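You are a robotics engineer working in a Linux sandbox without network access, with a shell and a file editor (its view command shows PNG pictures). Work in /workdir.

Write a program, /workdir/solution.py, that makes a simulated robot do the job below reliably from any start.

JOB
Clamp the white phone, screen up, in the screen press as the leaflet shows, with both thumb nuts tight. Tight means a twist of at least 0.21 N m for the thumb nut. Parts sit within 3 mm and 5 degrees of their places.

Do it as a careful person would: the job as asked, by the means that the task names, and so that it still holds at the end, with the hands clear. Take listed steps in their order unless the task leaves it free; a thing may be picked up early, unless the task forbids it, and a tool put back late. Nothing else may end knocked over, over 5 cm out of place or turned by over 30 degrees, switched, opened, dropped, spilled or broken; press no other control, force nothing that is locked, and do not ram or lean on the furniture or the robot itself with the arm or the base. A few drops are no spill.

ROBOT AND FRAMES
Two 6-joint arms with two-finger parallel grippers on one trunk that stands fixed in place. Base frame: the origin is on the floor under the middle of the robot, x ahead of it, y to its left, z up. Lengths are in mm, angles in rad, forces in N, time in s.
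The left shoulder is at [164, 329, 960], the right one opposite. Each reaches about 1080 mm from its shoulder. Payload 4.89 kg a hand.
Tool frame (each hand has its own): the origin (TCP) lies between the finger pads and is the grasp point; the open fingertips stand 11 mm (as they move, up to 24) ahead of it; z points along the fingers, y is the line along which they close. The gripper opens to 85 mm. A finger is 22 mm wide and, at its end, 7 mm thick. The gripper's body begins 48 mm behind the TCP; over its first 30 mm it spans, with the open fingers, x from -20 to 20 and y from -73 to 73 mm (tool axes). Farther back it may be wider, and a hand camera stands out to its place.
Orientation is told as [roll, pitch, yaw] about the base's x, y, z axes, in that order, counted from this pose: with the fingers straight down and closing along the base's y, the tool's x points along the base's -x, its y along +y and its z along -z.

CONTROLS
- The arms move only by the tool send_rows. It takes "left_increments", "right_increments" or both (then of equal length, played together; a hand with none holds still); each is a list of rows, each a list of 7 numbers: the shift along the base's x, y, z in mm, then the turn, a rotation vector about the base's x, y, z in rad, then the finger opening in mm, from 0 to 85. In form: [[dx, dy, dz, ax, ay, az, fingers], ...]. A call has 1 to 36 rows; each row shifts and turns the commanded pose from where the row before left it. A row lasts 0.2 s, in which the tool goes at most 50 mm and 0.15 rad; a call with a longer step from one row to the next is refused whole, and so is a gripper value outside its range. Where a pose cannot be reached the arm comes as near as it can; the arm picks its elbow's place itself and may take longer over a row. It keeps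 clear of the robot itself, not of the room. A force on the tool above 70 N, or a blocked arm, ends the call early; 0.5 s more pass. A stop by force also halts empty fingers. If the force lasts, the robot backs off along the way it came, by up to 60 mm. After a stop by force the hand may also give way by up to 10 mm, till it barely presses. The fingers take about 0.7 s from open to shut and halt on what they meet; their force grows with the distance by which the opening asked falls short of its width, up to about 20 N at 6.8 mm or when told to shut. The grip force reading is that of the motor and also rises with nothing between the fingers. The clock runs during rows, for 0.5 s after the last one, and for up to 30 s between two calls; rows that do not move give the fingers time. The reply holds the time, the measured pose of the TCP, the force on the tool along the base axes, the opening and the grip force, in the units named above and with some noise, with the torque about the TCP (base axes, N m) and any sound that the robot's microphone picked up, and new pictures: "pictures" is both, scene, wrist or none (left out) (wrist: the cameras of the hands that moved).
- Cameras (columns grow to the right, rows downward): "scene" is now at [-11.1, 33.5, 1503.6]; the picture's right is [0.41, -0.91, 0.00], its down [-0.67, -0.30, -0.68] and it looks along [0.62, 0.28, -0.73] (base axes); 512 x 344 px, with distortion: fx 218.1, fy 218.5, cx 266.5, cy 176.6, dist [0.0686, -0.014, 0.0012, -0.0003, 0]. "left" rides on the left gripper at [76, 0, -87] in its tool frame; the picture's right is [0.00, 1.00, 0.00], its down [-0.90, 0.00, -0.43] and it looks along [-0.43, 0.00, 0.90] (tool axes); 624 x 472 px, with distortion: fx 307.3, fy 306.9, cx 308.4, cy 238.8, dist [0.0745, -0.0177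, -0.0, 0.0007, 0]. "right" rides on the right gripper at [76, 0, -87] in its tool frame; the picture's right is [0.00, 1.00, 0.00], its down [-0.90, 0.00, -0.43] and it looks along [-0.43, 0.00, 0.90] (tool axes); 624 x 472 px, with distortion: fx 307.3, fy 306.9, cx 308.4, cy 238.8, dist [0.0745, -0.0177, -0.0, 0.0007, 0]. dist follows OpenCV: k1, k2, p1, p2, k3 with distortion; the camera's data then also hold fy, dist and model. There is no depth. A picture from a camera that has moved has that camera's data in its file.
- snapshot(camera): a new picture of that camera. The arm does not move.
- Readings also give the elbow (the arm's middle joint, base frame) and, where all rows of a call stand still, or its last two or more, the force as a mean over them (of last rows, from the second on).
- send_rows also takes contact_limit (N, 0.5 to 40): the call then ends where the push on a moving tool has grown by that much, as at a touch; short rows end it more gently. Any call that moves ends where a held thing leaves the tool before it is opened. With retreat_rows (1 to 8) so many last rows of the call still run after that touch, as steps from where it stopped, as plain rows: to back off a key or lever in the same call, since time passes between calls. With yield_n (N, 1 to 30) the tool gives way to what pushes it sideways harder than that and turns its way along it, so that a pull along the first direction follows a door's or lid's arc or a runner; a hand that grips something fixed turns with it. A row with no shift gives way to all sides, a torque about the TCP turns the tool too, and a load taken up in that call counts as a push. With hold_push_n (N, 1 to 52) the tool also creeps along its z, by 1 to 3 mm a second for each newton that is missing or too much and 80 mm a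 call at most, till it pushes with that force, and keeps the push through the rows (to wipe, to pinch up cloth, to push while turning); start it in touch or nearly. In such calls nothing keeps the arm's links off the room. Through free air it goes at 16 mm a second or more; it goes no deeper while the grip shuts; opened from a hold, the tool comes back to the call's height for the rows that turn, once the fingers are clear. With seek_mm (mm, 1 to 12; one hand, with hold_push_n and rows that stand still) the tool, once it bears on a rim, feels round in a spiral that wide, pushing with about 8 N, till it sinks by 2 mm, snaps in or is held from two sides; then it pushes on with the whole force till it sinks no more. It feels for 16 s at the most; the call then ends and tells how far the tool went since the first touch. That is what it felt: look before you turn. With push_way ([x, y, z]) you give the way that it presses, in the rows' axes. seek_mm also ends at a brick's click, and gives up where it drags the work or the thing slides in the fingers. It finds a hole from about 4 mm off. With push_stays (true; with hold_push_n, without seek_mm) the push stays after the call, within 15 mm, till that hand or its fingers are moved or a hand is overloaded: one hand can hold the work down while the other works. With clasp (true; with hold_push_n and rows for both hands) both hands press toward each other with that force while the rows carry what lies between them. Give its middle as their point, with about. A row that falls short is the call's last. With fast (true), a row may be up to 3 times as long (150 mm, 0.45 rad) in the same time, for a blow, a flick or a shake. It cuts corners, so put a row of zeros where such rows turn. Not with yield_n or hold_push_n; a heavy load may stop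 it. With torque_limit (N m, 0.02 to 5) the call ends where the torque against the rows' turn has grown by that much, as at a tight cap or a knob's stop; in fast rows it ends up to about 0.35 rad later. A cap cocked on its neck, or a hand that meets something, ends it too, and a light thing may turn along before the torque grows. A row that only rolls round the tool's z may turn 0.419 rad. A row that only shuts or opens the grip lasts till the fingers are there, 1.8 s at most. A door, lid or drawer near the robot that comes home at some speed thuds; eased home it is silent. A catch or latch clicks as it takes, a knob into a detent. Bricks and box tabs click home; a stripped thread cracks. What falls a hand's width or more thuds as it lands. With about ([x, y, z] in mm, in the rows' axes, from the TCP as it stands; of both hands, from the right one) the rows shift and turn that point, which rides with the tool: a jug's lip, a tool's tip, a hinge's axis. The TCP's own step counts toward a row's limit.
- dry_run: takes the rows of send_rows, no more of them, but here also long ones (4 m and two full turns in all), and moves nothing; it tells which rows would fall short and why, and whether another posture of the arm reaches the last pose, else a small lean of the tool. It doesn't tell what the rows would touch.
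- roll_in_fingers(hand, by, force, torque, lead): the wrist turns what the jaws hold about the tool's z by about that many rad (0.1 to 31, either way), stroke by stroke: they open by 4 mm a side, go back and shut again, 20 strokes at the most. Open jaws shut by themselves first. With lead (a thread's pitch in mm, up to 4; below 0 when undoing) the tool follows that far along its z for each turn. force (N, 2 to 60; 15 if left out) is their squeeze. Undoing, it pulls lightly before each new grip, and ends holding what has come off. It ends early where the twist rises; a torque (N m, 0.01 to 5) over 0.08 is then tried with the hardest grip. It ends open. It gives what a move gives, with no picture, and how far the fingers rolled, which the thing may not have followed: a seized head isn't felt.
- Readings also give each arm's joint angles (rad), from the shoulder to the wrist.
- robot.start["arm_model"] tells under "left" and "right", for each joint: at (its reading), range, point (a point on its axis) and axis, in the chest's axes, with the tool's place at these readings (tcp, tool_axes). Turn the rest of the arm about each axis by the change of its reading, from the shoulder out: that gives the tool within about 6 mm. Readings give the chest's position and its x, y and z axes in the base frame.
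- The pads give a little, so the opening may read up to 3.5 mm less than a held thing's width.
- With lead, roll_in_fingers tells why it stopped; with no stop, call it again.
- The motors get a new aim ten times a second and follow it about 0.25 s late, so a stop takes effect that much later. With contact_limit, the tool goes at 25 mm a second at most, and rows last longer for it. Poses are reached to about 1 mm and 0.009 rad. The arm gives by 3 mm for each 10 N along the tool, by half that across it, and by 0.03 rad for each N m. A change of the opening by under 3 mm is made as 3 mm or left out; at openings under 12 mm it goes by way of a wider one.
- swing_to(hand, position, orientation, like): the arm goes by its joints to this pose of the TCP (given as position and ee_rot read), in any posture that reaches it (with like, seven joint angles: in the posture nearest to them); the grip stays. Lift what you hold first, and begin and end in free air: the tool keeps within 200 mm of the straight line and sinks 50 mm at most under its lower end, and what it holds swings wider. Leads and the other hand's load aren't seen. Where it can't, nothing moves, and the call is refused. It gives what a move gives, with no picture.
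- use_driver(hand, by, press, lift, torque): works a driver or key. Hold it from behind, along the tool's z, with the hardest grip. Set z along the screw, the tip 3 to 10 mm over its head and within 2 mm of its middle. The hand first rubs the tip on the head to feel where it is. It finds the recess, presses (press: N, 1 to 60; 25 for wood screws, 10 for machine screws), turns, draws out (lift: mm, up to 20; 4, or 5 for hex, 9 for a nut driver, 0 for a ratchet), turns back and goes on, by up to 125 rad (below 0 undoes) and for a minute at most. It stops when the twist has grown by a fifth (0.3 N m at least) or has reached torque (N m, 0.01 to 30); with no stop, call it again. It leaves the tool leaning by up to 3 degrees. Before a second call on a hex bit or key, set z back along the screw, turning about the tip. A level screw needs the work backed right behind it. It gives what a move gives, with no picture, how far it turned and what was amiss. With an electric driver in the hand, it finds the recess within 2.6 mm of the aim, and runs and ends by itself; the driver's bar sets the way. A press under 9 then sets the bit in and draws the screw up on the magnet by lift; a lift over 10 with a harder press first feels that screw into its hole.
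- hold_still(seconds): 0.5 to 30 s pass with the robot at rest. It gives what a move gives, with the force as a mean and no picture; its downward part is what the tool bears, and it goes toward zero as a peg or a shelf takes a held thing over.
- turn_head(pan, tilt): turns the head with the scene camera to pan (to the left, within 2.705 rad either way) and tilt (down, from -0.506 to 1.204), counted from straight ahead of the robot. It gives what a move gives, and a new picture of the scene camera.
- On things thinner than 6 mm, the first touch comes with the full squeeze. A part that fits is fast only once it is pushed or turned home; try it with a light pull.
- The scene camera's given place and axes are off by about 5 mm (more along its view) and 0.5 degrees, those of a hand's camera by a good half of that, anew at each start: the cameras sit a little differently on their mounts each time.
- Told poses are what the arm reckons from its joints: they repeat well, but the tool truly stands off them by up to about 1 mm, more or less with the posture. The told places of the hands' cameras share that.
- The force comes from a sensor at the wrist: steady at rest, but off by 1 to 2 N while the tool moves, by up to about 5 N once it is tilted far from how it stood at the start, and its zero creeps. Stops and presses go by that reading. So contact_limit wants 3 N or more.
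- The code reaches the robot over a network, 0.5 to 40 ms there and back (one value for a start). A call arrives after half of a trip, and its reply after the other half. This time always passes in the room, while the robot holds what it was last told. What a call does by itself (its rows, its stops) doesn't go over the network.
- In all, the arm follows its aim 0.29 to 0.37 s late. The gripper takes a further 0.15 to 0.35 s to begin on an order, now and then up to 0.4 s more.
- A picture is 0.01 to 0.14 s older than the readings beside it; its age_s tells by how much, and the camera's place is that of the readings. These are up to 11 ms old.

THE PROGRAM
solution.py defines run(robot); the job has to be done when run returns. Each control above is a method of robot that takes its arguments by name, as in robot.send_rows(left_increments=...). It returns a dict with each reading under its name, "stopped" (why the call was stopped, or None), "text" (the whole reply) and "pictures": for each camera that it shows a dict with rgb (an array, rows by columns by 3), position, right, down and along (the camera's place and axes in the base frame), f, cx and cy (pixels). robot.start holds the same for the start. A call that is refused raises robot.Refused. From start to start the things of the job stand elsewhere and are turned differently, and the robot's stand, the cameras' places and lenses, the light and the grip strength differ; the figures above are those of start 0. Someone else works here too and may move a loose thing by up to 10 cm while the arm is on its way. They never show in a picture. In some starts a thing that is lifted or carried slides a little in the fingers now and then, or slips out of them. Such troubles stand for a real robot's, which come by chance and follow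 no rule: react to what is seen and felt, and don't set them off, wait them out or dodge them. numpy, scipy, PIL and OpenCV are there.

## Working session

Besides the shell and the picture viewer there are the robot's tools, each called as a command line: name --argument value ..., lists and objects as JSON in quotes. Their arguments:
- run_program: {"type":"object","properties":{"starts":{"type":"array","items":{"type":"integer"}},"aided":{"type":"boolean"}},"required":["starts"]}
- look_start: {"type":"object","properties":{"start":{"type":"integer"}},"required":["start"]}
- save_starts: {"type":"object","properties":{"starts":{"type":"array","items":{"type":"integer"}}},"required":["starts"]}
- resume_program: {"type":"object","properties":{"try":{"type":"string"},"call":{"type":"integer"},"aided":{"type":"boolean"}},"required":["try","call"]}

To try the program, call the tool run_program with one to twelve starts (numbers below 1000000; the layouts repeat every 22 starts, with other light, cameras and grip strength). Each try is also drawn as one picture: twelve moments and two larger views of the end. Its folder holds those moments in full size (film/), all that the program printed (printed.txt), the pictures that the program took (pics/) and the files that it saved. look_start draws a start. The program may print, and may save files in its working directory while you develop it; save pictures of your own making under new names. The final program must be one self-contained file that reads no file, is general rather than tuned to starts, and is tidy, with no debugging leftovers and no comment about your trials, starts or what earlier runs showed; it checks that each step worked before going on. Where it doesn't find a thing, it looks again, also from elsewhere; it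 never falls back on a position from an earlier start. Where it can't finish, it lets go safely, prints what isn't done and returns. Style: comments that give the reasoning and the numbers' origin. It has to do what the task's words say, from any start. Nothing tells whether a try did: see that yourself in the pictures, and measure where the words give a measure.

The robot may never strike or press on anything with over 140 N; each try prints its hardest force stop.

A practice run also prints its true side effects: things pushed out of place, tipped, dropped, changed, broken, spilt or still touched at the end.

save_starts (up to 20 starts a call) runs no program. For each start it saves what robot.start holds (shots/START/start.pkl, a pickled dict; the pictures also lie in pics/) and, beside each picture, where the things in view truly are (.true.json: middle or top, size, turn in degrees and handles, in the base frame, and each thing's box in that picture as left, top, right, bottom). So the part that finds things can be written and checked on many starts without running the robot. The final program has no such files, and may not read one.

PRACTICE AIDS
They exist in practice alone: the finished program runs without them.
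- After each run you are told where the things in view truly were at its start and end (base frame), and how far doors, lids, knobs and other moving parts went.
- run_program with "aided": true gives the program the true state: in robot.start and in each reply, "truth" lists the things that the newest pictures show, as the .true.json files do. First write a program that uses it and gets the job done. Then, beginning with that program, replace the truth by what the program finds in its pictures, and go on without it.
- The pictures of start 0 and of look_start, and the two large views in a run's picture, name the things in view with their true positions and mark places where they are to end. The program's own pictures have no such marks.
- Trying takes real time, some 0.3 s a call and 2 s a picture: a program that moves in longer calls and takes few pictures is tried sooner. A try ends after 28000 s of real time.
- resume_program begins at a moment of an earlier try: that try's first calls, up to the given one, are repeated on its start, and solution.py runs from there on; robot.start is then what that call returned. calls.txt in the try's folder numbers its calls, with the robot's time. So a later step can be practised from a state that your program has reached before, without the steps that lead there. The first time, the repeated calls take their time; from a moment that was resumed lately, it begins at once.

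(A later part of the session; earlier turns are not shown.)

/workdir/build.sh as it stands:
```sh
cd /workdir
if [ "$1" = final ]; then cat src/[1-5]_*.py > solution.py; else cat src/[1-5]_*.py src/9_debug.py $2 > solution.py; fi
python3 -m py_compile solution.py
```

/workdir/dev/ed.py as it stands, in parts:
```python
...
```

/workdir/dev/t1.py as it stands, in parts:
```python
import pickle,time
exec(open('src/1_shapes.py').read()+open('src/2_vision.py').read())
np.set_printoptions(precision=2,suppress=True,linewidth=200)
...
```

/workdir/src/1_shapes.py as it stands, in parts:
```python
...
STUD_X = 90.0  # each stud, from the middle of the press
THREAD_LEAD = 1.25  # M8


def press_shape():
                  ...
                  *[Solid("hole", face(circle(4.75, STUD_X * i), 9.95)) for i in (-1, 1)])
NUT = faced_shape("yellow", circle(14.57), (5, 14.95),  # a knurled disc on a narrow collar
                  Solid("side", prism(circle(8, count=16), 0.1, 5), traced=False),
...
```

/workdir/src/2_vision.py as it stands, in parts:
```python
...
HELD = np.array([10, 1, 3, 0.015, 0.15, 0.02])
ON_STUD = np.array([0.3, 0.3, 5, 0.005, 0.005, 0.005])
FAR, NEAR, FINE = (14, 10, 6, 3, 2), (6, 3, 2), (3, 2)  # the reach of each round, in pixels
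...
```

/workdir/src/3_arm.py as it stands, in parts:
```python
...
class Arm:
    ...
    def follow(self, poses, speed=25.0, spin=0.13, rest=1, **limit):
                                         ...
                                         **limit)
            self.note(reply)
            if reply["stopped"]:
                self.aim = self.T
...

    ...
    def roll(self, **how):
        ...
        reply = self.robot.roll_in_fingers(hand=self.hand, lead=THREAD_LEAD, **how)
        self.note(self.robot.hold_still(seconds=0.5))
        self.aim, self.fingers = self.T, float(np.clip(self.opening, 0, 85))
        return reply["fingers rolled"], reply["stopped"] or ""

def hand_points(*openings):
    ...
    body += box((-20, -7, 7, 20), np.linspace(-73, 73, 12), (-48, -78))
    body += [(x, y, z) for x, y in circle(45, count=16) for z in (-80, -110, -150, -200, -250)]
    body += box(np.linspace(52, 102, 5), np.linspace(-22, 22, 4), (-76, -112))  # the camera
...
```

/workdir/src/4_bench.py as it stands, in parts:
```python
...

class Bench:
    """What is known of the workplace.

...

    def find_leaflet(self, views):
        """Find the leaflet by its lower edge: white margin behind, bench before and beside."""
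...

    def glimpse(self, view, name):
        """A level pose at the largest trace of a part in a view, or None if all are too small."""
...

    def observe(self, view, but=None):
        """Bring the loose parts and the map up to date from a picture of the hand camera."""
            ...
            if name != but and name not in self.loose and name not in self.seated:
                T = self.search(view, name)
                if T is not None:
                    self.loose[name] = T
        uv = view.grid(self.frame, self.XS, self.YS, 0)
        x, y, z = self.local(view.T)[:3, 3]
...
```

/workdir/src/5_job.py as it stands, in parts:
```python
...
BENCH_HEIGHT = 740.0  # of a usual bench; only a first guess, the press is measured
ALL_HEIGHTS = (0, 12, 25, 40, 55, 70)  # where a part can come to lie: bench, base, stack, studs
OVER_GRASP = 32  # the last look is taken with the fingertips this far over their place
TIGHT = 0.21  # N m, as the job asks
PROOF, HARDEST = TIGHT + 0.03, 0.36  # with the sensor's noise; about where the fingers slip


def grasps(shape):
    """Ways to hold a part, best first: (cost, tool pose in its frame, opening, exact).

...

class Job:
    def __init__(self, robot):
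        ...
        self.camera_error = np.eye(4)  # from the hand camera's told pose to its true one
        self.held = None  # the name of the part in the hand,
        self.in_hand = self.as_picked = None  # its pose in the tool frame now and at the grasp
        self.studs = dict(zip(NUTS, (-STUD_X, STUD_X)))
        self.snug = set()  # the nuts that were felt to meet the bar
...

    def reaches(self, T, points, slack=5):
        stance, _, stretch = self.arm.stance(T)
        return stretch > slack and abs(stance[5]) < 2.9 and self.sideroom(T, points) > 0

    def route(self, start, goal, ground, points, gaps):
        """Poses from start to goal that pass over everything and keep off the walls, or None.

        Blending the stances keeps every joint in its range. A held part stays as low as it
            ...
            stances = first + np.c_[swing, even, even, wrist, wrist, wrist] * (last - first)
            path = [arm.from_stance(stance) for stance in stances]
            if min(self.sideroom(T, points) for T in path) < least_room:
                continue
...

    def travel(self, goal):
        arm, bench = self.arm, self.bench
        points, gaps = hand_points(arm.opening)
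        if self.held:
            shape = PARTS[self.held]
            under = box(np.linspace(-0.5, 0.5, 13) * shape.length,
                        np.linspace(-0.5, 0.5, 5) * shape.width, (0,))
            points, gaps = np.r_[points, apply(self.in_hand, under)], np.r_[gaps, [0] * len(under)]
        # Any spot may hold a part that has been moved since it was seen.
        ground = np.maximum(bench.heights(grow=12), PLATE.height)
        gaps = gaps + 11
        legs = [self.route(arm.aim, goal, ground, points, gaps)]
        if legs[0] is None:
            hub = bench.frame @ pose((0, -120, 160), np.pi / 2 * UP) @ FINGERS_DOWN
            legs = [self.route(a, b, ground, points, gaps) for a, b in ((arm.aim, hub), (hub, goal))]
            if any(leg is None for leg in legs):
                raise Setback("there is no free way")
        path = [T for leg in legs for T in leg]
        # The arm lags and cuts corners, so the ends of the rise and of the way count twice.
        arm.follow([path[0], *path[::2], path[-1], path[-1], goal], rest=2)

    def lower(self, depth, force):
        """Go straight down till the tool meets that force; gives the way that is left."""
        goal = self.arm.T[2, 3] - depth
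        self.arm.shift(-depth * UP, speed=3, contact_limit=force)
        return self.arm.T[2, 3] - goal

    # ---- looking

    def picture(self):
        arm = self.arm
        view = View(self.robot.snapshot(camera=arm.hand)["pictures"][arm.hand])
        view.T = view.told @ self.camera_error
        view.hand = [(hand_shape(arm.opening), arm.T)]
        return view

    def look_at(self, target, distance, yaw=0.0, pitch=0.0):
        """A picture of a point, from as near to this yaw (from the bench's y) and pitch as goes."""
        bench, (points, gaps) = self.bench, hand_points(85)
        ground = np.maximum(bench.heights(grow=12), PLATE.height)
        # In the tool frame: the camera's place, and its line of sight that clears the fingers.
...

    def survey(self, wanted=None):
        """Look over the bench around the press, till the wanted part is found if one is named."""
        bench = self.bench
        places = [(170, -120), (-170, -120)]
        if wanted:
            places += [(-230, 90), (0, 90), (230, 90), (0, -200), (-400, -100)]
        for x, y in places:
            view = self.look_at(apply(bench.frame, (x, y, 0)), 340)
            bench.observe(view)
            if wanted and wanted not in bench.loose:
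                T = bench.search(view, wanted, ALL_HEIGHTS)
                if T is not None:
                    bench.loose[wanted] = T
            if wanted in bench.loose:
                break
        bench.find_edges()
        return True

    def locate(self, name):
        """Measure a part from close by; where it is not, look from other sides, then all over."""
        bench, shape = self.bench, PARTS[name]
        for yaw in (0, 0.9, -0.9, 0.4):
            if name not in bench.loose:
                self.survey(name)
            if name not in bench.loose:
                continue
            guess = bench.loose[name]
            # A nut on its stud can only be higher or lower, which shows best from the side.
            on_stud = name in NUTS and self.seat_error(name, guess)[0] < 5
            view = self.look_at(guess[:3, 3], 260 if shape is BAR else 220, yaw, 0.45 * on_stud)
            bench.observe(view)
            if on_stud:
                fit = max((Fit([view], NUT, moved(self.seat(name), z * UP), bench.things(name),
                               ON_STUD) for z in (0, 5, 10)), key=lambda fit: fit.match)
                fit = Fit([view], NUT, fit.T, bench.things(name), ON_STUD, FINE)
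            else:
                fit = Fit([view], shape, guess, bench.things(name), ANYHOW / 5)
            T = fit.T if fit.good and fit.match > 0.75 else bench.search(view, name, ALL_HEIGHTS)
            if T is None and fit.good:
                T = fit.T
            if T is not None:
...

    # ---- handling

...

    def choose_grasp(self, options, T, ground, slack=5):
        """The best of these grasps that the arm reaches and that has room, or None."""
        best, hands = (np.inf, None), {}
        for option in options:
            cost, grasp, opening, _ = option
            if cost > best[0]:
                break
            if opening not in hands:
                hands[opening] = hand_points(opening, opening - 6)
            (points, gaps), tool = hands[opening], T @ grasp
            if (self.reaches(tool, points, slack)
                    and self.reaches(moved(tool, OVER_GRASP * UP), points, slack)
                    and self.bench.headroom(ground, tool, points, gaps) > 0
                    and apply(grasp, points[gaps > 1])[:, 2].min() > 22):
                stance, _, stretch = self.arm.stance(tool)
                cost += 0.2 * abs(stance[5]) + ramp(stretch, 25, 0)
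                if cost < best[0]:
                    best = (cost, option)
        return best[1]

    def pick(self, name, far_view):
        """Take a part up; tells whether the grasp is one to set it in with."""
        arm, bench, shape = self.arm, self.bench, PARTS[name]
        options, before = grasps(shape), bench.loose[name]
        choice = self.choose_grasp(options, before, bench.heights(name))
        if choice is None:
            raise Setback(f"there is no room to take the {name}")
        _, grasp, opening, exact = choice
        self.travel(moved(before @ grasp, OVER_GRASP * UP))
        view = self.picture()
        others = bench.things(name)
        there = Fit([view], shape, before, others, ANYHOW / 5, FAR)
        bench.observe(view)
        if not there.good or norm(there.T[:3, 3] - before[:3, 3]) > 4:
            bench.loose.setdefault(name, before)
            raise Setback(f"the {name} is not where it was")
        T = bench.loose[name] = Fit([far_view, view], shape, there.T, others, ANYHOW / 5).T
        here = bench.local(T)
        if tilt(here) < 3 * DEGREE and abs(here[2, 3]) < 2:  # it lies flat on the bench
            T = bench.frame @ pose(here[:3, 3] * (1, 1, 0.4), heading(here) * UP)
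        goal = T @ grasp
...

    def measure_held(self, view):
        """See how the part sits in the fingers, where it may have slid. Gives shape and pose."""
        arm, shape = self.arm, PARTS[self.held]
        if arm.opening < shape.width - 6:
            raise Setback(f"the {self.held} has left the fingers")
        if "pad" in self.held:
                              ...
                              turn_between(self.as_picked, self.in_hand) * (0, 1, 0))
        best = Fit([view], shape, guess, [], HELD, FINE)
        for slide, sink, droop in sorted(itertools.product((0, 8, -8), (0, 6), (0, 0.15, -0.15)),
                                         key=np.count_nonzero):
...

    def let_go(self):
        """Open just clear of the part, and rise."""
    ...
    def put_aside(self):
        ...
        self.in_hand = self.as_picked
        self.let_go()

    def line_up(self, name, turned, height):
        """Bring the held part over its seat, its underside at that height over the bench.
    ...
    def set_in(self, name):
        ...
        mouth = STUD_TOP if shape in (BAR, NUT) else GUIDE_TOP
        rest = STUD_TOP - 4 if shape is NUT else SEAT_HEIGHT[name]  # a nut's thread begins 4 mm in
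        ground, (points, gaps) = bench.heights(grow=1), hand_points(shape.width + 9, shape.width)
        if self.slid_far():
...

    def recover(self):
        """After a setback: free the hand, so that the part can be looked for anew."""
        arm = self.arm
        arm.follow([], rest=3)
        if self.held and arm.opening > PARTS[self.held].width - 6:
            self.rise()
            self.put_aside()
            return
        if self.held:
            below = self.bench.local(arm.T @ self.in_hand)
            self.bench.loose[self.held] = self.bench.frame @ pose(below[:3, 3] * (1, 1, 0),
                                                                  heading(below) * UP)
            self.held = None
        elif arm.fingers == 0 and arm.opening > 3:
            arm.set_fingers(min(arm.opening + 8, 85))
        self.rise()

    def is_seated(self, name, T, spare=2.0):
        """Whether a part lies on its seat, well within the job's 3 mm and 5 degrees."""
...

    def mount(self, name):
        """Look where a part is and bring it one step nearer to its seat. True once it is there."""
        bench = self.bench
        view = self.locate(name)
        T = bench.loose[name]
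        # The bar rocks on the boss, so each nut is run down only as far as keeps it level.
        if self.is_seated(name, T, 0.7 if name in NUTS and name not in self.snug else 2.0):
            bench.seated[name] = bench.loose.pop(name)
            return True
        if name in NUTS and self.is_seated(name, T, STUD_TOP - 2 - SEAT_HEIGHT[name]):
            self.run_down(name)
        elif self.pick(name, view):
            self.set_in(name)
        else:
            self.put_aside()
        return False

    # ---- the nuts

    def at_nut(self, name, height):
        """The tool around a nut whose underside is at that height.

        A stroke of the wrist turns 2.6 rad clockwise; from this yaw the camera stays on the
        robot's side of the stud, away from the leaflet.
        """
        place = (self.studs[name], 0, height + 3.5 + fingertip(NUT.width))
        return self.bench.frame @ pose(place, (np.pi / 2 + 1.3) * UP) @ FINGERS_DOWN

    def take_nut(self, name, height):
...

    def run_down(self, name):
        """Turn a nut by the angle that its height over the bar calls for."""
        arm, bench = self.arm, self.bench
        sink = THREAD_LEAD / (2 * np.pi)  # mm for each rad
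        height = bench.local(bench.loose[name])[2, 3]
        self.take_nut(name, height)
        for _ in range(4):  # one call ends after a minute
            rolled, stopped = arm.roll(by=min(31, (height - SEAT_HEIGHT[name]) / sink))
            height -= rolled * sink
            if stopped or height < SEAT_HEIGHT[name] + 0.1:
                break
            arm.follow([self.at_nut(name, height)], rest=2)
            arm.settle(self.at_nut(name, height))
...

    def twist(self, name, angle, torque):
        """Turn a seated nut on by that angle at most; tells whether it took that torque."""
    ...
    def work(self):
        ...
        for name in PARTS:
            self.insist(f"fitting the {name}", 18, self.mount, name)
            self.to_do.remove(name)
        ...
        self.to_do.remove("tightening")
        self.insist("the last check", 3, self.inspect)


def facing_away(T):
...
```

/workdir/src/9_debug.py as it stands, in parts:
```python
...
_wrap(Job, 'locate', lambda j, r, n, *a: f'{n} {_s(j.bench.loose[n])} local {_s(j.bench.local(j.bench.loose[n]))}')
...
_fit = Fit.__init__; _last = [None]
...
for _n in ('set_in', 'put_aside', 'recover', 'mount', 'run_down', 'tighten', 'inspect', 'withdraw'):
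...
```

View /workdir/view/a.png

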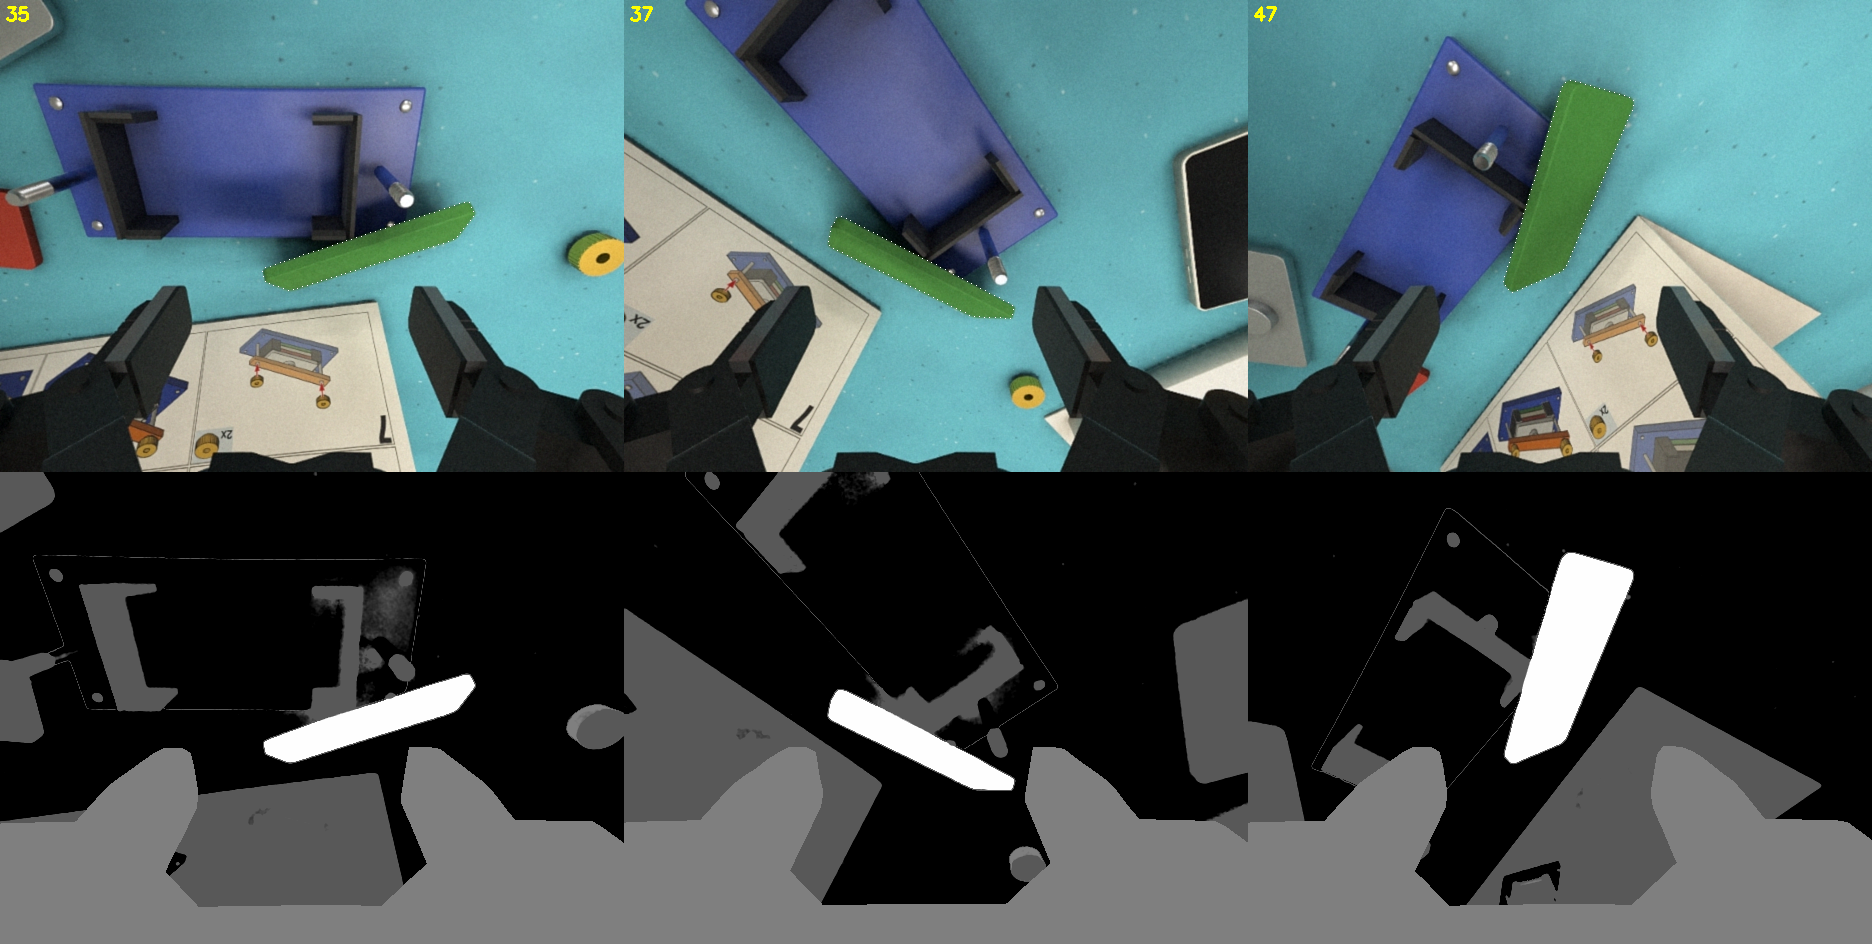

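```bash
cd /workdir && python3 - <<'E'
exec(open('/workdir/dev/ed.py').read())
between('1_shapes.py','NUT = faced_shape','# An A3','''COLLAR = Solid("side", prism(circle(8, count=16), 0.1, 5), traced=False)
NUT = faced_shape("yellow", circle(14.57), (5, 14.95),  # a knurled disc on a narrow collar
                  Solid("hole", face(circle(4.29), 15)), COLLAR)
NUT_FROM_BELOW = Shape([Solid("yellow", face(circle(14.57), 5)), NUT.solids[1],
                        Solid("hole", face(circle(4.29), 0.05)), COLLAR])
''')
sub('3_arm.py','for z in (-80, -110, -150, -200, -250)]','for z in (-80, *range(-110, -300, -45))]')
sub('3_arm.py','''        self.note(self.robot.hold_still(seconds=0.5))
''','''        self.note(reply)
''')
f='4_bench.py'
between(f,'    def glimpse','    def observe','''    def glimpse(self, views, name):
        """A level pose at the largest trace of a part in these views, or None."""
        best = (6 * PARTS[name].length, None)  # square mm: less than it shows even edge on
        for view in views:
            traces = cv2.morphologyEx((self.traces(view, name) > 0.5).astype(np.uint8),
                                      cv2.MORPH_OPEN, np.ones((5, 5)))
            _, _, sizes, middles = cv2.connectedComponentsWithStats(traces)
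            for pixels, uv in zip(sizes[1:, cv2.CC_STAT_AREA], middles[1:]):
                T = self.frame @ pose((*view.on_plane(uv, self.frame, 25)[0], 20))
                area = pixels * (apply(inv(view.T), T[:3, 3])[2] / view.lens[0, 0]) ** 2
                if area > best[0]:
                    best = (area, T)
        return best[1]

    def triangulate(self, views, name, guess):
        """The pose of a part that may lie anyhow near a guess, from several sides; or None."""
        shape, others = PARTS[name], self.things(name)
        silhouettes = Silhouettes(views, [self.traces(view, name) for view in views], shape)
        rolls = [(0, 1.7), (1.5, np.pi)] if shape is NUT else [(-1.6, 1.6)] * 2
        tumbled = [silhouettes.best(self.frame, self.local(guess)[:2, 3], roll) for roll in rolls]
        level = [self.search(view, name, ALL_HEIGHTS) for view in views]
        fits = [Fit(views, NUT_FROM_BELOW if shape is NUT and T[2, 2] < 0 else shape, T, others,
                    ANYHOW / 3) for T in (guess, *tumbled, *level) if T is not None]
        if any(fit.good for fit in fits):
            return max(fits, key=lambda fit: fit.good * fit.match).T
        T = max(tumbled, key=silhouettes.sums)
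        return T if silhouettes.filled(T) > 0.5 else None

''')
sub(f,'''class Bench:
''','''ALL_HEIGHTS = (0, 12, 25, 40, 55, 70)  # where a part can come to lie: bench, base, stack, studs


class Bench:
''')
f='5_job.py'
sub(f,'''ALL_HEIGHTS = (0, 12, 25, 40, 55, 70)  # where a part can come to lie: bench, base, stack, studs
''','')
between(f,'\ndef grasps(shape):','class Job:','''# T is the tool's pose in the part's frame. Only an exact grasp is used to set a part in; after
# any other the part is laid down at a better place and taken anew.
Grasp = namedtuple("Grasp", "cost T width opening exact askew")


def grasps(shape):
    """Ways to hold a part flat by its sides, best first.

    Best is upright in the middle. Far off or by a wall the hand has to lean about the line
    along which the fingers close, which keeps them flat on the part, to take the part off its
    middle, or to lean a little sideways.
    """
    if shape.round:
        yaws, offsets, rolls = range(0, 360, 15), (0,), (0,)
    else:
        yaws, rolls = (0, 180), (0, 2, -2, 3.5, -3.5)
        offsets = (shape.length / 2 - 16) * np.linspace(-1, 1, 11)
    low, top = shape.grip
    end, (points, gaps) = fingertip(shape.width), hand_points(shape.width)
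    finger = np.array(box(np.linspace(-11, 11, 12), (0,), end - np.arange(0, 20, 1.0)))
    most_pitch, most_offset = (0, 0) if shape.round else (10, 0) if shape is BAR else (20, 20)
    found = []
    for pitch, roll, raised in itertools.product(range(-60, 61, 5), rolls, (0, 2)):
        T = pose(turn=(roll * DEGREE, 0, 0)) @ pose(turn=(0, pitch * DEGREE, 0)) @ FINGERS_DOWN
        # The fingertips stay just off the bench, and so off the part that this one will lie on.
        gap = (3.5 if shape.round and not pitch else 1.2) + raised
        T = moved(T, (gap - apply(T, points[gaps < 1])[:, 2].min()) * UP)
        touching = apply(T, finger)
        touching = touching[(touching[:, 2] > low) & (touching[:, 2] < top)]
        if raised and roll or not len(touching) or apply(T, points[gaps > 1])[:, 2].min() < 12:
            continue
        T = moved(T, -touching.mean(0) * (1, 1, 0))
        for yaw, offset, spare in itertools.product(yaws, offsets, (12, 6)):
            exact = abs(pitch) <= most_pitch and abs(offset) <= most_offset + 0.5 and not roll
            cost = (abs(pitch) / 10 + abs(offset) / 10 + abs(roll) + raised + (spare < 12) * 0.7
                    + (pitch > 0) * 0.3 + (not exact) * 4)
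            found.append(Grasp(cost, pose((offset, 0, 0), yaw * DEGREE * UP) @ T,
                               shape.width, shape.width + spare, exact, False))
    return sorted(found, key=lambda grasp: grasp.cost)


def askew_grasps(shape):
    """More ways to hold a part that has tumbled.

    One that leans is held by two opposite edges, as far askew as friction bears, or pinched
    if it stands on edge. A nut on its head is taken aslant, so that the hand can turn it over.
    """
    thickness, found = np.ptp(shape.grip), []
    if shape.round:
        yaws, offsets, rolls, pitches = range(0, 360, 15), (0,), (180,), (-50, -35, 35, 50)
    else:
        yaws, offsets = (0, 180), (0, 12, -12, 24, -24)
        rolls, pitches = (12, -12, 24, -24, 35, -35, 90, -90), range(-20, 21, 10)
    for roll, pitch, bite in itertools.product(rolls, pitches, (8.5, 5.5, 3)):
        cos, sin = np.abs([np.cos(roll * DEGREE), np.sin(roll * DEGREE)])
        width = shape.width * cos + thickness * sin
        # bite is how far the fingertips reach past the lower of the two edges that they meet.
        tips = (shape.width / 2 - 2 * bite if abs(roll) == 90
                else (thickness * cos - shape.width * sin) / 2 - bite)
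        T = (pose((0, 0, tips + 11 * abs(np.sin(pitch * DEGREE))), (0, pitch * DEGREE, 0))
             @ pose(fingertip(width) * UP) @ FINGERS_DOWN)
        for yaw, offset, spare in itertools.product(yaws, offsets, (14, 8)):
            cost = (14 + abs(roll) % 90 / 10 + abs(pitch) / 20 + abs(offset) / 10 - bite / 2
                    + (spare < 14))
            found.append(Grasp(cost, pose(shape.middle + (offset, 0, 0), yaw * DEGREE * UP)
                               @ pose(turn=(roll * DEGREE, 0, 0)) @ T,
                               width, width + spare, False, True))
    return found


def way_out(T):
    """The direction in which the fingers leave a part: upward, but along their own faces."""
    way = UP - T[:3, 1] * T[2, 1]
    return way / norm(way)


''')
sub(f,'''        self.held = None  # the name of the part in the hand,
''','''        self.held = self.grasp = None  # the name of the part in the hand, how it was taken,
''')
sub(f,'''        self.studs = dict''','''        self.upset = set()  # the parts that may have tumbled since they were measured
        self.misses, self.pushes = 0, []  # grasps that failed in a row; where pushes began
        self.studs = dict''')
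between(f,'    def reaches','    def route','''    def reaches(self, T, points, slack=5):
        """Whether the arm makes this pose, with the forearm's end well over the studs."""
        stance, forearm_end, stretch = self.arm.stance(T)
        return (stretch > slack and abs(stance[5]) < 2.9 and self.sideroom(T, points) > 0
                and forearm_end[2] - self.bench.frame[2, 3] > STUD_TOP + 60)

''')
sub(f,'''            path = [arm.from_stance(stance) for stance in stances]
            if min(self''','''            if self.held:
                stances[1:-1, 2] = min(first[2], last[2])
            path = [arm.from_stance(stance) for stance in stances]
            if min(self''')
between(f,'    def travel','    # ---- looking','''    def travel(self, goal):
        """Go to a pose. A held part takes the way on which a fall would harm least."""
        arm, bench = self.arm, self.bench
        points, gaps = hand_points(arm.opening)
        detours = [[], [bench.frame @ pose((0, -120, 160), np.pi / 2 * UP) @ FINGERS_DOWN]]

        def carried(T):
            return bench.local(T @ self.in_hand)[:3, 3]

        def low_at(T, x, y):
            return moved(T, bench.frame[:3, :3] @ ((x, y, OVER_GRASP) - carried(T)))

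        def risk(path):
            places = np.array([carried(T) for T in path])
            over = np.maximum(places[1:, 2] - OVER_GRASP, 0)
            return norm(np.diff(places, axis=0), axis=1) @ (1 + (over / 8) ** 2)

        if self.held:
            under = apply(self.in_hand, PARTS[self.held].underside())
            points, gaps = np.r_[points, under], np.r_[gaps, np.zeros(len(under))]
            front = low_at(goal, np.clip(carried(goal)[0], -STUD_X, STUD_X), -100)
            detours += [[front]] + [[low_at(arm.aim, x, -110), front] for x in (-190, 190)]
        # Any spot may hold a part that has been moved since it was seen.
        ground, paths = np.maximum(bench.heights(grow=12), PLATE.height), []
        for stops in detours:
            if (self.held or not paths) and all(self.reaches(T, points) for T in stops):
                legs = [self.route(a, b, ground, points, gaps + 11)
                        for a, b in zip([arm.aim, *stops], [*stops, goal])]
                if all(legs):
                    paths.append(sum(legs, []))
        if not paths:
            raise Setback("there is no free way")
        path = min(paths, key=risk) if self.held else paths[0]
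        # The arm lags and cuts corners, so the ends of the rise and of the way count twice.
        arm.follow([path[0], *path[::2], path[-1], path[-1], goal], rest=2)

    def lower(self, depth, force, way=UP):
        """Go down till the tool meets that force; gives how much of the depth is left."""
        goal = self.arm.T[:3, 3] @ way - depth
        self.arm.shift(-depth * way, speed=3, contact_limit=force)
        return self.arm.T[:3, 3] @ way - goal

    def rise(self):
        arm = self.arm
        over = moved(arm.aim, OVER_GRASP * way_out(arm.aim))
        arm.follow([arm.from_stance(arm.stance(over)[0])], speed=12)

''')
between(f,'    def survey','    # ---- handling','''    def survey(self, wanted=None):
        """Look over the bench around the press, till the wanted part is found if one is named."""
        bench, views = self.bench, []
        places = [(170, -120), (-170, -120)]
        if wanted:
            places += [(-230, 90), (0, 90), (230, 90), (0, -200), (-400, -100)]
        for x, y in places:
            views.append(self.look_at(apply(bench.frame, (x, y, 0)), 340))
            bench.observe(views[-1])
            if wanted and wanted not in bench.loose:
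                bench.note(wanted, bench.search(views[-1], wanted, ALL_HEIGHTS))
            if wanted in bench.loose:
                break
        if wanted and wanted not in bench.loose:
            bench.note(wanted, bench.glimpse(views, wanted))
        bench.find_edges()
        return True

    def examine(self, name, yaw):
        """Measure a part where it should be; from three sides if one picture leaves a doubt."""
        bench, shape, guess = self.bench, PARTS[name], self.bench.loose[name]
        distance = 260 if shape is BAR else 220
        # A nut on its stud can only be higher or lower, which shows best from the side.
        on_stud = name in NUTS and self.seat_error(name, guess)[0] < 5
        views = [self.look_at(guess[:3, 3], distance, yaw, 0.45 * on_stud)]
        bench.observe(views[0], but=name)
        if on_stud:
            fit = max((Fit(views, NUT, moved(self.seat(name), z * UP), bench.things(name), ON_STUD)
                       for z in (0, 5, 10)), key=lambda fit: fit.match)
            fit = Fit(views, NUT, fit.T, bench.things(name), ON_STUD, FINE)
        else:
            fit = Fit(views, shape, guess, bench.things(name), ANYHOW / 5)
        if fit.good and fit.match > 0.75 and name not in self.upset:
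            bench.note(name, fit.T)
            return views
        leads = (bench.search(views[0], name, ALL_HEIGHTS), fit.T if fit.good else None,
                 bench.glimpse(views, name), guess)
        guess = next(T for T in leads if T is not None)
        views += [self.look_at(guess[:3, 3], distance, yaw + turn, 0.3) for turn in (1.3, -1.3)]
        bench.note(name, bench.triangulate(views, name, guess))
        for view in views:
            bench.observe(view, but=name)
        return views

    def locate(self, name):
        """Measure a part and give the views of it; where it is not, look all over."""
        for yaw in (0, 0.5, -0.5, 0.2):
            if name not in self.bench.loose:
                self.survey(name)
            if name in self.bench.loose:
                views = self.examine(name, yaw)
                if name in self.bench.loose:
                    self.upset.discard(name)
                    return views
        raise Failure(f"the {name} is not to be found")

''')
sub('4_bench.py','''    def find_leaflet''','''    def note(self, name, T):
        """Keep where a part was found; None says that it was not."""
        self.loose.pop(name, None)
        if T is not None:
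            self.loose[name] = T

    def find_leaflet''')
sub('4_bench.py','''                T = self.search(view, name)
                if T is not None:
                    self.loose[name] = T
''','''                self.note(name, self.search(view, name))
''')
between(f,'    def choose_grasp','    def measure_held','''    def choose_grasp(self, options, T, ground, slack=5):
        """The best of these grasps that the arm reaches and that has room, or None."""
        best, hands = (np.inf, None), {}
        for grasp in sorted(options, key=lambda grasp: grasp.cost):
            if grasp.cost > best[0]:
                break
            if grasp.opening not in hands:
                hands[grasp.opening] = hand_points(grasp.opening, grasp.opening - 6)
            (points, gaps), tool = hands[grasp.opening], T @ grasp.T
            if tool[2, 2] > -0.45 or not self.reaches(tool, points, slack):
                continue
            way_in = [moved(tool, back * way_out(tool)) for back in (0, 12, OVER_GRASP)]
            if (self.reaches(way_in[-1], points, slack)
                    and all(self.bench.headroom(ground, at, points, gaps) > 0 for at in way_in)):
                stance, _, stretch = self.arm.stance(tool)
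                cost = (grasp.cost + 0.2 * abs(stance[5]) + ramp(stretch, 25, 0)
                        + 3 * ramp(stance[3], -0.3, -1))  # pointing back, it nears the forearm
                if cost < best[0]:
                    best = (cost, grasp)
        return best[1]

    def last_look(self, name, views):
        """From just over a part, see that it is still there, and measure it once more."""
        bench, shape, T = self.bench, PARTS[name], self.bench.loose[name]
        view = self.picture()
        bench.observe(view, but=name)
        there = Fit([view], shape, T, bench.things(name), ANYHOW / 5, FAR)
        if there.good and norm(there.T[:3, 3] - T[:3, 3]) < 4:
            bench.note(name, Fit([*views, view], shape, there.T, bench.things(name), ANYHOW / 5).T)
        elif (tilt(T) < 10 * DEGREE
              or Silhouettes([view], [bench.traces(view, name)], shape).filled(T) < 0.3):
            raise Setback(f"the {name} is not where it was")
        here = bench.local(bench.loose[name])
        if tilt(here) < 3 * DEGREE and abs(here[2, 3]) < 2:  # it lies flat on the bench
            here = pose(here[:3, 3] * (1, 1, 0.4), heading(here) * UP)
        return bench.frame @ here

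    def pick(self, name, grasp, views):
        arm, bench, shape = self.arm, self.bench, PARTS[name]
        goal = bench.loose[name] @ grasp.T
        way, tips = way_out(goal), apply(goal, fingertip(grasp.width) * UP)
        clear = min(((apply(bench.loose[name], shape.corners) - tips) @ way).max() + 4, 42)
        self.travel(moved(goal, max(OVER_GRASP, clear + 8) * way))
        T = self.last_look(name, views)
        goal = T @ grasp.T
        if bench.headroom(bench.heights(name, grow=0), goal, *hand_points(grasp.opening)) < -1.5:
            raise Setback(f"something has come to lie by the {name}")
        arm.set_fingers(grasp.opening)
        arm.follow([moved(goal, (clear + 3) * way)], speed=10)
        arm.settle(moved(goal, (clear + 3) * way))
        if self.lower((arm.T - goal)[:3, 3] @ way, 8, way) > 2:
            raise Setback(f"the fingers met something over the {name}")
        arm.set_fingers(0)
        if not -4.5 < (arm.opening - grasp.width) / (3 if grasp.askew else 1) < 2.5:
            raise Setback(f"the fingers did not get the {name}")
        self.held, self.grasp, self.in_hand = name, grasp, inv(arm.T) @ T
        self.in_hand[1, 3] = inv(grasp.T)[1, 3]  # the fingers have centred it
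        if shape.round:  # so that, as with the other parts, its own y joins the fingers
            self.in_hand = self.in_hand @ pose(turn=heading(grasp.T) * UP)
        self.as_picked = self.in_hand
        del bench.loose[name]
        arm.shift(OVER_GRASP * UP, speed=8, rest=2)
        if not grasp.askew:
            self.measure_held(self.picture())

    def holds(self):
        return self.held is not None and self.arm.opening > 0.7 * self.grasp.width

''')
sub(f,'''        if arm.opening < shape.width - 6:
''','''        if not self.holds():
''')
sub(f,'''        best = Fit([view], shape, guess, [], HELD, FINE)
''','''        best = Fit([view], shape, guess, [], NOT_SLID, FINE)
''')
sub('2_vision.py','''ON_STUD =''','''NOT_SLID = np.array([2, 1, 0.4, 0.015, 0.01, 0.02])
ON_STUD =''')
between(f,'    def let_go','    def line_up','''    def let_go(self, opening):
        arm, name = self.arm, self.held
        self.bench.loose[name], self.held = arm.T @ self.in_hand, None
        arm.set_fingers(opening)
        self.rise()

    def most_level(self, points, gaps):
        """The held part's pose on a level surface: as near to flat as leaves the hand room."""
        tool, corners = inv(self.as_picked), PARTS[self.held].corners
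        axis = np.cross(UP, tool[:3, 2]) + 1e-9  # a turn about it brings the hand upright
        for angle in np.arange(0, 180, 2) * DEGREE:
            T = pose(turn=angle * axis / norm(axis))
            T = moved(T, -apply(T, corners)[:, 2].min() * UP)
            if (apply(T @ tool, points)[:, 2] - gaps).min() > -1 and (T @ tool)[2, 2] < -0.45:
                return T
        T = self.arm.T @ self.as_picked  # the fingertips reach lower than the part
        return moved(T, -T[:3, 3] * (1, 1, 0) - apply(T @ tool, points)[:, 2].min() * UP)

    def put_aside(self):
        """Lay the held part on the nearest bare spot where it can be taken up well."""
        arm, bench, shape = self.arm, self.bench, PARTS[self.held]
        opening = self.grasp.width + (24 if self.grasp.askew else 9)  # room to tip flat
        ground, (points, gaps) = bench.heights(grow=5), hand_points(opening, self.grasp.width)
        upright = [grasp for grasp in grasps(shape) if grasp.cost < 0.1]
        plan = shape.underside(margin=15 if self.grasp.askew else 7) + UP
        unseen = cv2.morphologyEx((bench.cover == 0).astype(np.uint8), cv2.MORPH_OPEN,
                                  np.ones((5, 5)))
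        laying, here = self.most_level(points, gaps) @ inv(self.as_picked), bench.local(arm.T)
        yaw = np.arctan2(here[1, 1], here[0, 1]) - np.arctan2(laying[1, 1], laying[0, 1])
        spots = itertools.product(np.arange(-300, 301, 12), np.arange(bench.front + 40, 100, 12),
                                  np.arange(-180, 180, 15) * DEGREE)
        best = (np.inf, None)
        for cost, x, y, turn in sorted((np.hypot(x - here[0, 3], y - here[1, 3]) + 50 * abs(turn),
                                        x, y, turn) for x, y, turn in spots):
            if cost > best[0]:
                break
            spot_here = pose((x, y, 0), (yaw + turn) * UP)
            T, footprint = bench.frame @ spot_here, apply(spot_here, plan)
            if footprint[:, 1].min() < bench.front + 15 or bench.headroom(ground, T, plan) < 0:
                continue
            tool = T @ laying
            if (self.reaches(tool, points) and self.reaches(moved(tool, OVER_GRASP * UP), points)
                    and bench.headroom(ground, tool, points, gaps) > -1.5):
                columns, rows = bench.cells(footprint).T // 2
                cost += 300 * unseen[rows, columns].mean()
                cost += 300 * ramp(arm.stance(tool)[0][3], -0.3, -1)
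                cost += 5 * max(0, 185 - bench.sideroom(T[:3, 3]))
                if cost < best[0] and not self.choose_grasp(upright, T, ground, slack=25):
                    cost += 1000
                if cost < best[0]:
                    best = (cost, tool)
        if best[1] is None:
            raise Failure(f"there is no room to lay the {self.held} down")
        self.travel(moved(best[1], OVER_GRASP * UP))
        self.lower(OVER_GRASP + 1.5, force=8)
        if self.grasp.askew or self.slid_far():
            self.upset.add(self.held)
        self.in_hand = self.as_picked
        self.let_go(opening)

    def push_length(self, name, way, ground):
        """How far to push a part that way, and whether it can then be taken."""
        bench, shape, T = self.bench, PARTS[name], self.bench.loose[name]
        options = [grasp for grasp in grasps(shape) if grasp.cost < 7][::3]
        x, y, _ = apply(bench.local(T), shape.middle)
        flat, free = bench.frame @ pose((x, y, 0), heading(bench.local(T)) * UP), 0
        for length in range(10, 200, 10):
            after = moved(flat, length * way)
            footprint = apply(after, shape.underside(margin=15))
            if (bench.headroom(ground, moved(T, length * way), shape.underside(-3)) < -6
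                    or apply(inv(bench.frame), footprint)[:, 1].min() < bench.front
                    or bench.sideroom(footprint) < -12):
                break
            free = length
            if (bench.headroom(ground, after, shape.underside()) > -1
                    and self.choose_grasp(options, after, ground, slack=15)):
                return length, True
        return min(free, 50), False

    def push_poses(self, name, angle, length, ground):
        """The first and last pose of the shut fingers in a push, as upright as goes; or None."""
        bench, (points, gaps) = self.bench, hand_points(0)
        track = pose(bench.frame[:3, 3], angle * UP)  # x along the push, z = 0 on the bench
        corners = apply(inv(track) @ bench.loose[name], PARTS[name].corners)
        rear = corners[corners[:, 0] < corners[:, 0].min() + 3]
        _, aside, height = (rear.min(0) + rear.max(0)) / 2
        leans = itertools.product(range(-40, 41, 10), range(-30, 31, 10), (180, 0, 90, 270))
        for pitch, roll, yaw in sorted(leans, key=lambda lean: abs(lean[0]) + 1.5 * abs(lean[1])):
            T = (pose((0, aside, 0), yaw * DEGREE * UP) @ pose(turn=np.radians((roll, pitch, 0)))
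                 @ pose(fingertip(0) * UP) @ FINGERS_DOWN)
            tips = max(1.5, height - 8)
            T = moved(T, (tips - apply(T, points[gaps < 1])[:, 2].min()) * UP)
            hand = apply(T, points)
            foremost = hand[hand[:, 2] < corners[:, 2].max() + 4, 0].max()
            path = [track @ moved(T, (rear[:, 0].min() - foremost + x, 0, 0))
                    for x in np.arange(-4, length + 5, 4)]
            lift = max(0, -min(bench.headroom(ground, at, points, gaps) for at in path))
            ends = [moved(at, lift * UP) for at in (path[0], path[-1])]
            if tips + lift < height + 1 and all(self.reaches(moved(at, z * UP), points)
                                                for at in ends for z in (0, OVER_GRASP)):
                return ends
        return None

    def nudge(self, name):
        """Push a part that the fingers cannot get around, by its middle, to where they can."""
        arm, bench, shape = self.arm, self.bench, PARTS[name]
        ground, T, plans = bench.heights(name), bench.loose[name], []
        for angle in heading(T) + np.arange(0, 360, 30 if shape.round else 90) * DEGREE:
            way = pose(turn=angle * UP)[:3, 0]
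            length, enough = self.push_length(name, way, ground)
            ends = length and self.push_poses(name, angle, length, ground)
            if ends:
                tried = sum(norm(ends[0][:3, 3] - place) < 15 for place in self.pushes)
                topples = not shape.round and T[:3, 2] @ way > 0.5  # by its raised edge
                plans.append((length + 200 * topples + 300 * (not enough) + 400 * tried,
                              way, *ends))
        if not plans:
            raise Setback(f"there is no room to take or to push the {name}")
        _, way, first, last = min(plans, key=lambda plan: plan[0])
        self.pushes.append(first[:3, 3])
        self.upset.add(name)
        arm.set_fingers(0)
        self.travel(moved(first, OVER_GRASP * UP))
        arm.settle(moved(first, OVER_GRASP * UP))
        if self.lower(arm.T[2, 3] - first[2, 3], force=7) > 2.5:
            raise Setback(f"the fingers met something behind the {name}")
        arm.shift((last - first)[:3, 3], speed=5, contact_limit=12)
        bench.note(name, moved(T, ((arm.T - first)[:3, 3] @ way - 4) * way))
        arm.shift(-4 * way)
        self.rise()

''')
sub(f,'''        self.let_go()

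    def recover''','''        self.let_go(shape.width + 9)

    def recover''')
between(f,'    def recover','    def is_seated','''    def recover(self):
        """After a setback: free the hand, so that the part can be looked for anew."""
        arm, bench = self.arm, self.bench
        arm.follow([], rest=3)
        if self.holds():
            self.rise()
            self.put_aside()
            return
        if self.held:
            T = bench.local(arm.T @ self.in_hand)
            bench.note(self.held, bench.frame @ pose(T[:3, 3] * (1, 1, 0), heading(T) * UP))
            self.upset.add(self.held)
            self.held = None
        if arm.fingers == 0 and arm.opening > 3:
            arm.set_fingers(min(arm.opening + 8, 85))
        self.rise()

''')
between(f,'    def mount','    # ---- the nuts','''    def mount(self, name):
        """Look where a part is and bring it one step nearer to its seat. True once it is there."""
        bench, shape = self.bench, PARTS[name]
        views = self.locate(name)
        T = bench.loose[name]
        # The bar rocks on the boss, so each nut is run down only as far as keeps it level.
        if self.is_seated(name, T, 0.7 if shape is NUT and name not in self.snug else 2.0):
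            bench.seated[name] = bench.loose.pop(name)
            return True
        if shape is NUT and self.is_seated(name, T, ON_THREAD + 2 - SEAT_HEIGHT[name]):
            self.run_down(name)
            return False
        options = grasps(shape) + (askew_grasps(shape) if tilt(T) > 5 * DEGREE else [])
        grasp = self.choose_grasp(options, T, bench.heights(name))
        if grasp is None or self.misses >= 3:
            self.misses = 0
            self.nudge(name)
            return False
        self.misses += 1
        self.pick(name, grasp, views)
        self.misses = 0
        if grasp.exact:
            self.set_in(name)
        else:
            self.put_aside()
        return False

''')
sub(f,'''        rest = STUD_TOP - 4 if shape is NUT else SEAT_HEIGHT[name]  # a nut's thread begins 4 mm in
''','''        rest = ON_THREAD if shape is NUT else SEAT_HEIGHT[name]
''')
sub('1_shapes.py','''THREAD_LEAD = 1.25  # M8
''','''THREAD_LEAD = 1.25  # M8
ON_THREAD = STUD_TOP - 3.5  # a nut slips this far over its stud before the thread begins
''')
between(f,'    def run_down','    def twist','''    def run_down(self, name):
        """Turn a nut toward the bar, by no more than its measured height over it calls for."""
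        bench, sink = self.bench, THREAD_LEAD / (2 * np.pi)  # mm for each rad
        gap = bench.local(bench.loose[name])[2, 3] - SEAT_HEIGHT[name]
        self.take_nut(name, SEAT_HEIGHT[name] + gap)
        rolled, stopped = self.arm.roll(by=min(31.0, float(gap / sink)))
        if stopped:
            self.snug.add(name)
        bench.note(name, moved(self.seat(name), (gap - rolled * sink) * UP))
        self.rise()

''')
sub(f,'''                self.let_go()
''','''                self.let_go(min(arm.opening + 12, 85))
''')
sub(f,'''        self.insist("the last check", 3, self.inspect)
''','''        self.insist("the last check", 3, self.inspect)
        self.to_do.remove("last check")
''')
sub(f,'18, self.mount','24, self.mount')
f='9_debug.py'
sub(f,"{n} exact={r} grasp","{n} exact={a[0].exact} askew={a[0].askew} cost {a[0].cost:.1f} w {a[0].width:.1f} stance {np.degrees(j.arm.stance(j.arm.T)[0][3:]).round()} grasp")
sub(f,"'set_in', 'put_aside',","'set_in', 'nudge', 'put_aside',")
sub(f,"_states = {}","""_wrap(Bench, 'triangulate', lambda b, r, v, n, g: f'{n} guess {b.local(g)[:3,3]} -> {None if r is None else _s(b.local(r))}')
_wrap(Job, 'push_poses', lambda j, r, n, a, l, g: f'{np.degrees(a - heading(j.bench.frame)):.0f} deg {l} mm {r and _s(j.bench.local(r[0]) @ FINGERS_DOWN)}')
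_wrap(Job, 'most_level', lambda j, r, *a: _s(r))
_states = {}""")
E
sh build.sh; grep -n "locate green" runs/017_start17/log.txt | head -1;  grep -n "locate green" runs/017_start21/log.txt | head -1
```

```text
4:  56.9 #19  locate green pad [942.14  -8.88 739.57] [ -0.7  -0.2 -65.3] local [-205.74   73.52   -0.59] [-0.6 -0.1 24.8]
4:  59.7 #19  locate green pad [917.64 -30.32 737.94] [ -0.8  -0.1 -61. ] local [-185.61   48.87   -0.45] [-0.8 -0.1 29.3]
```

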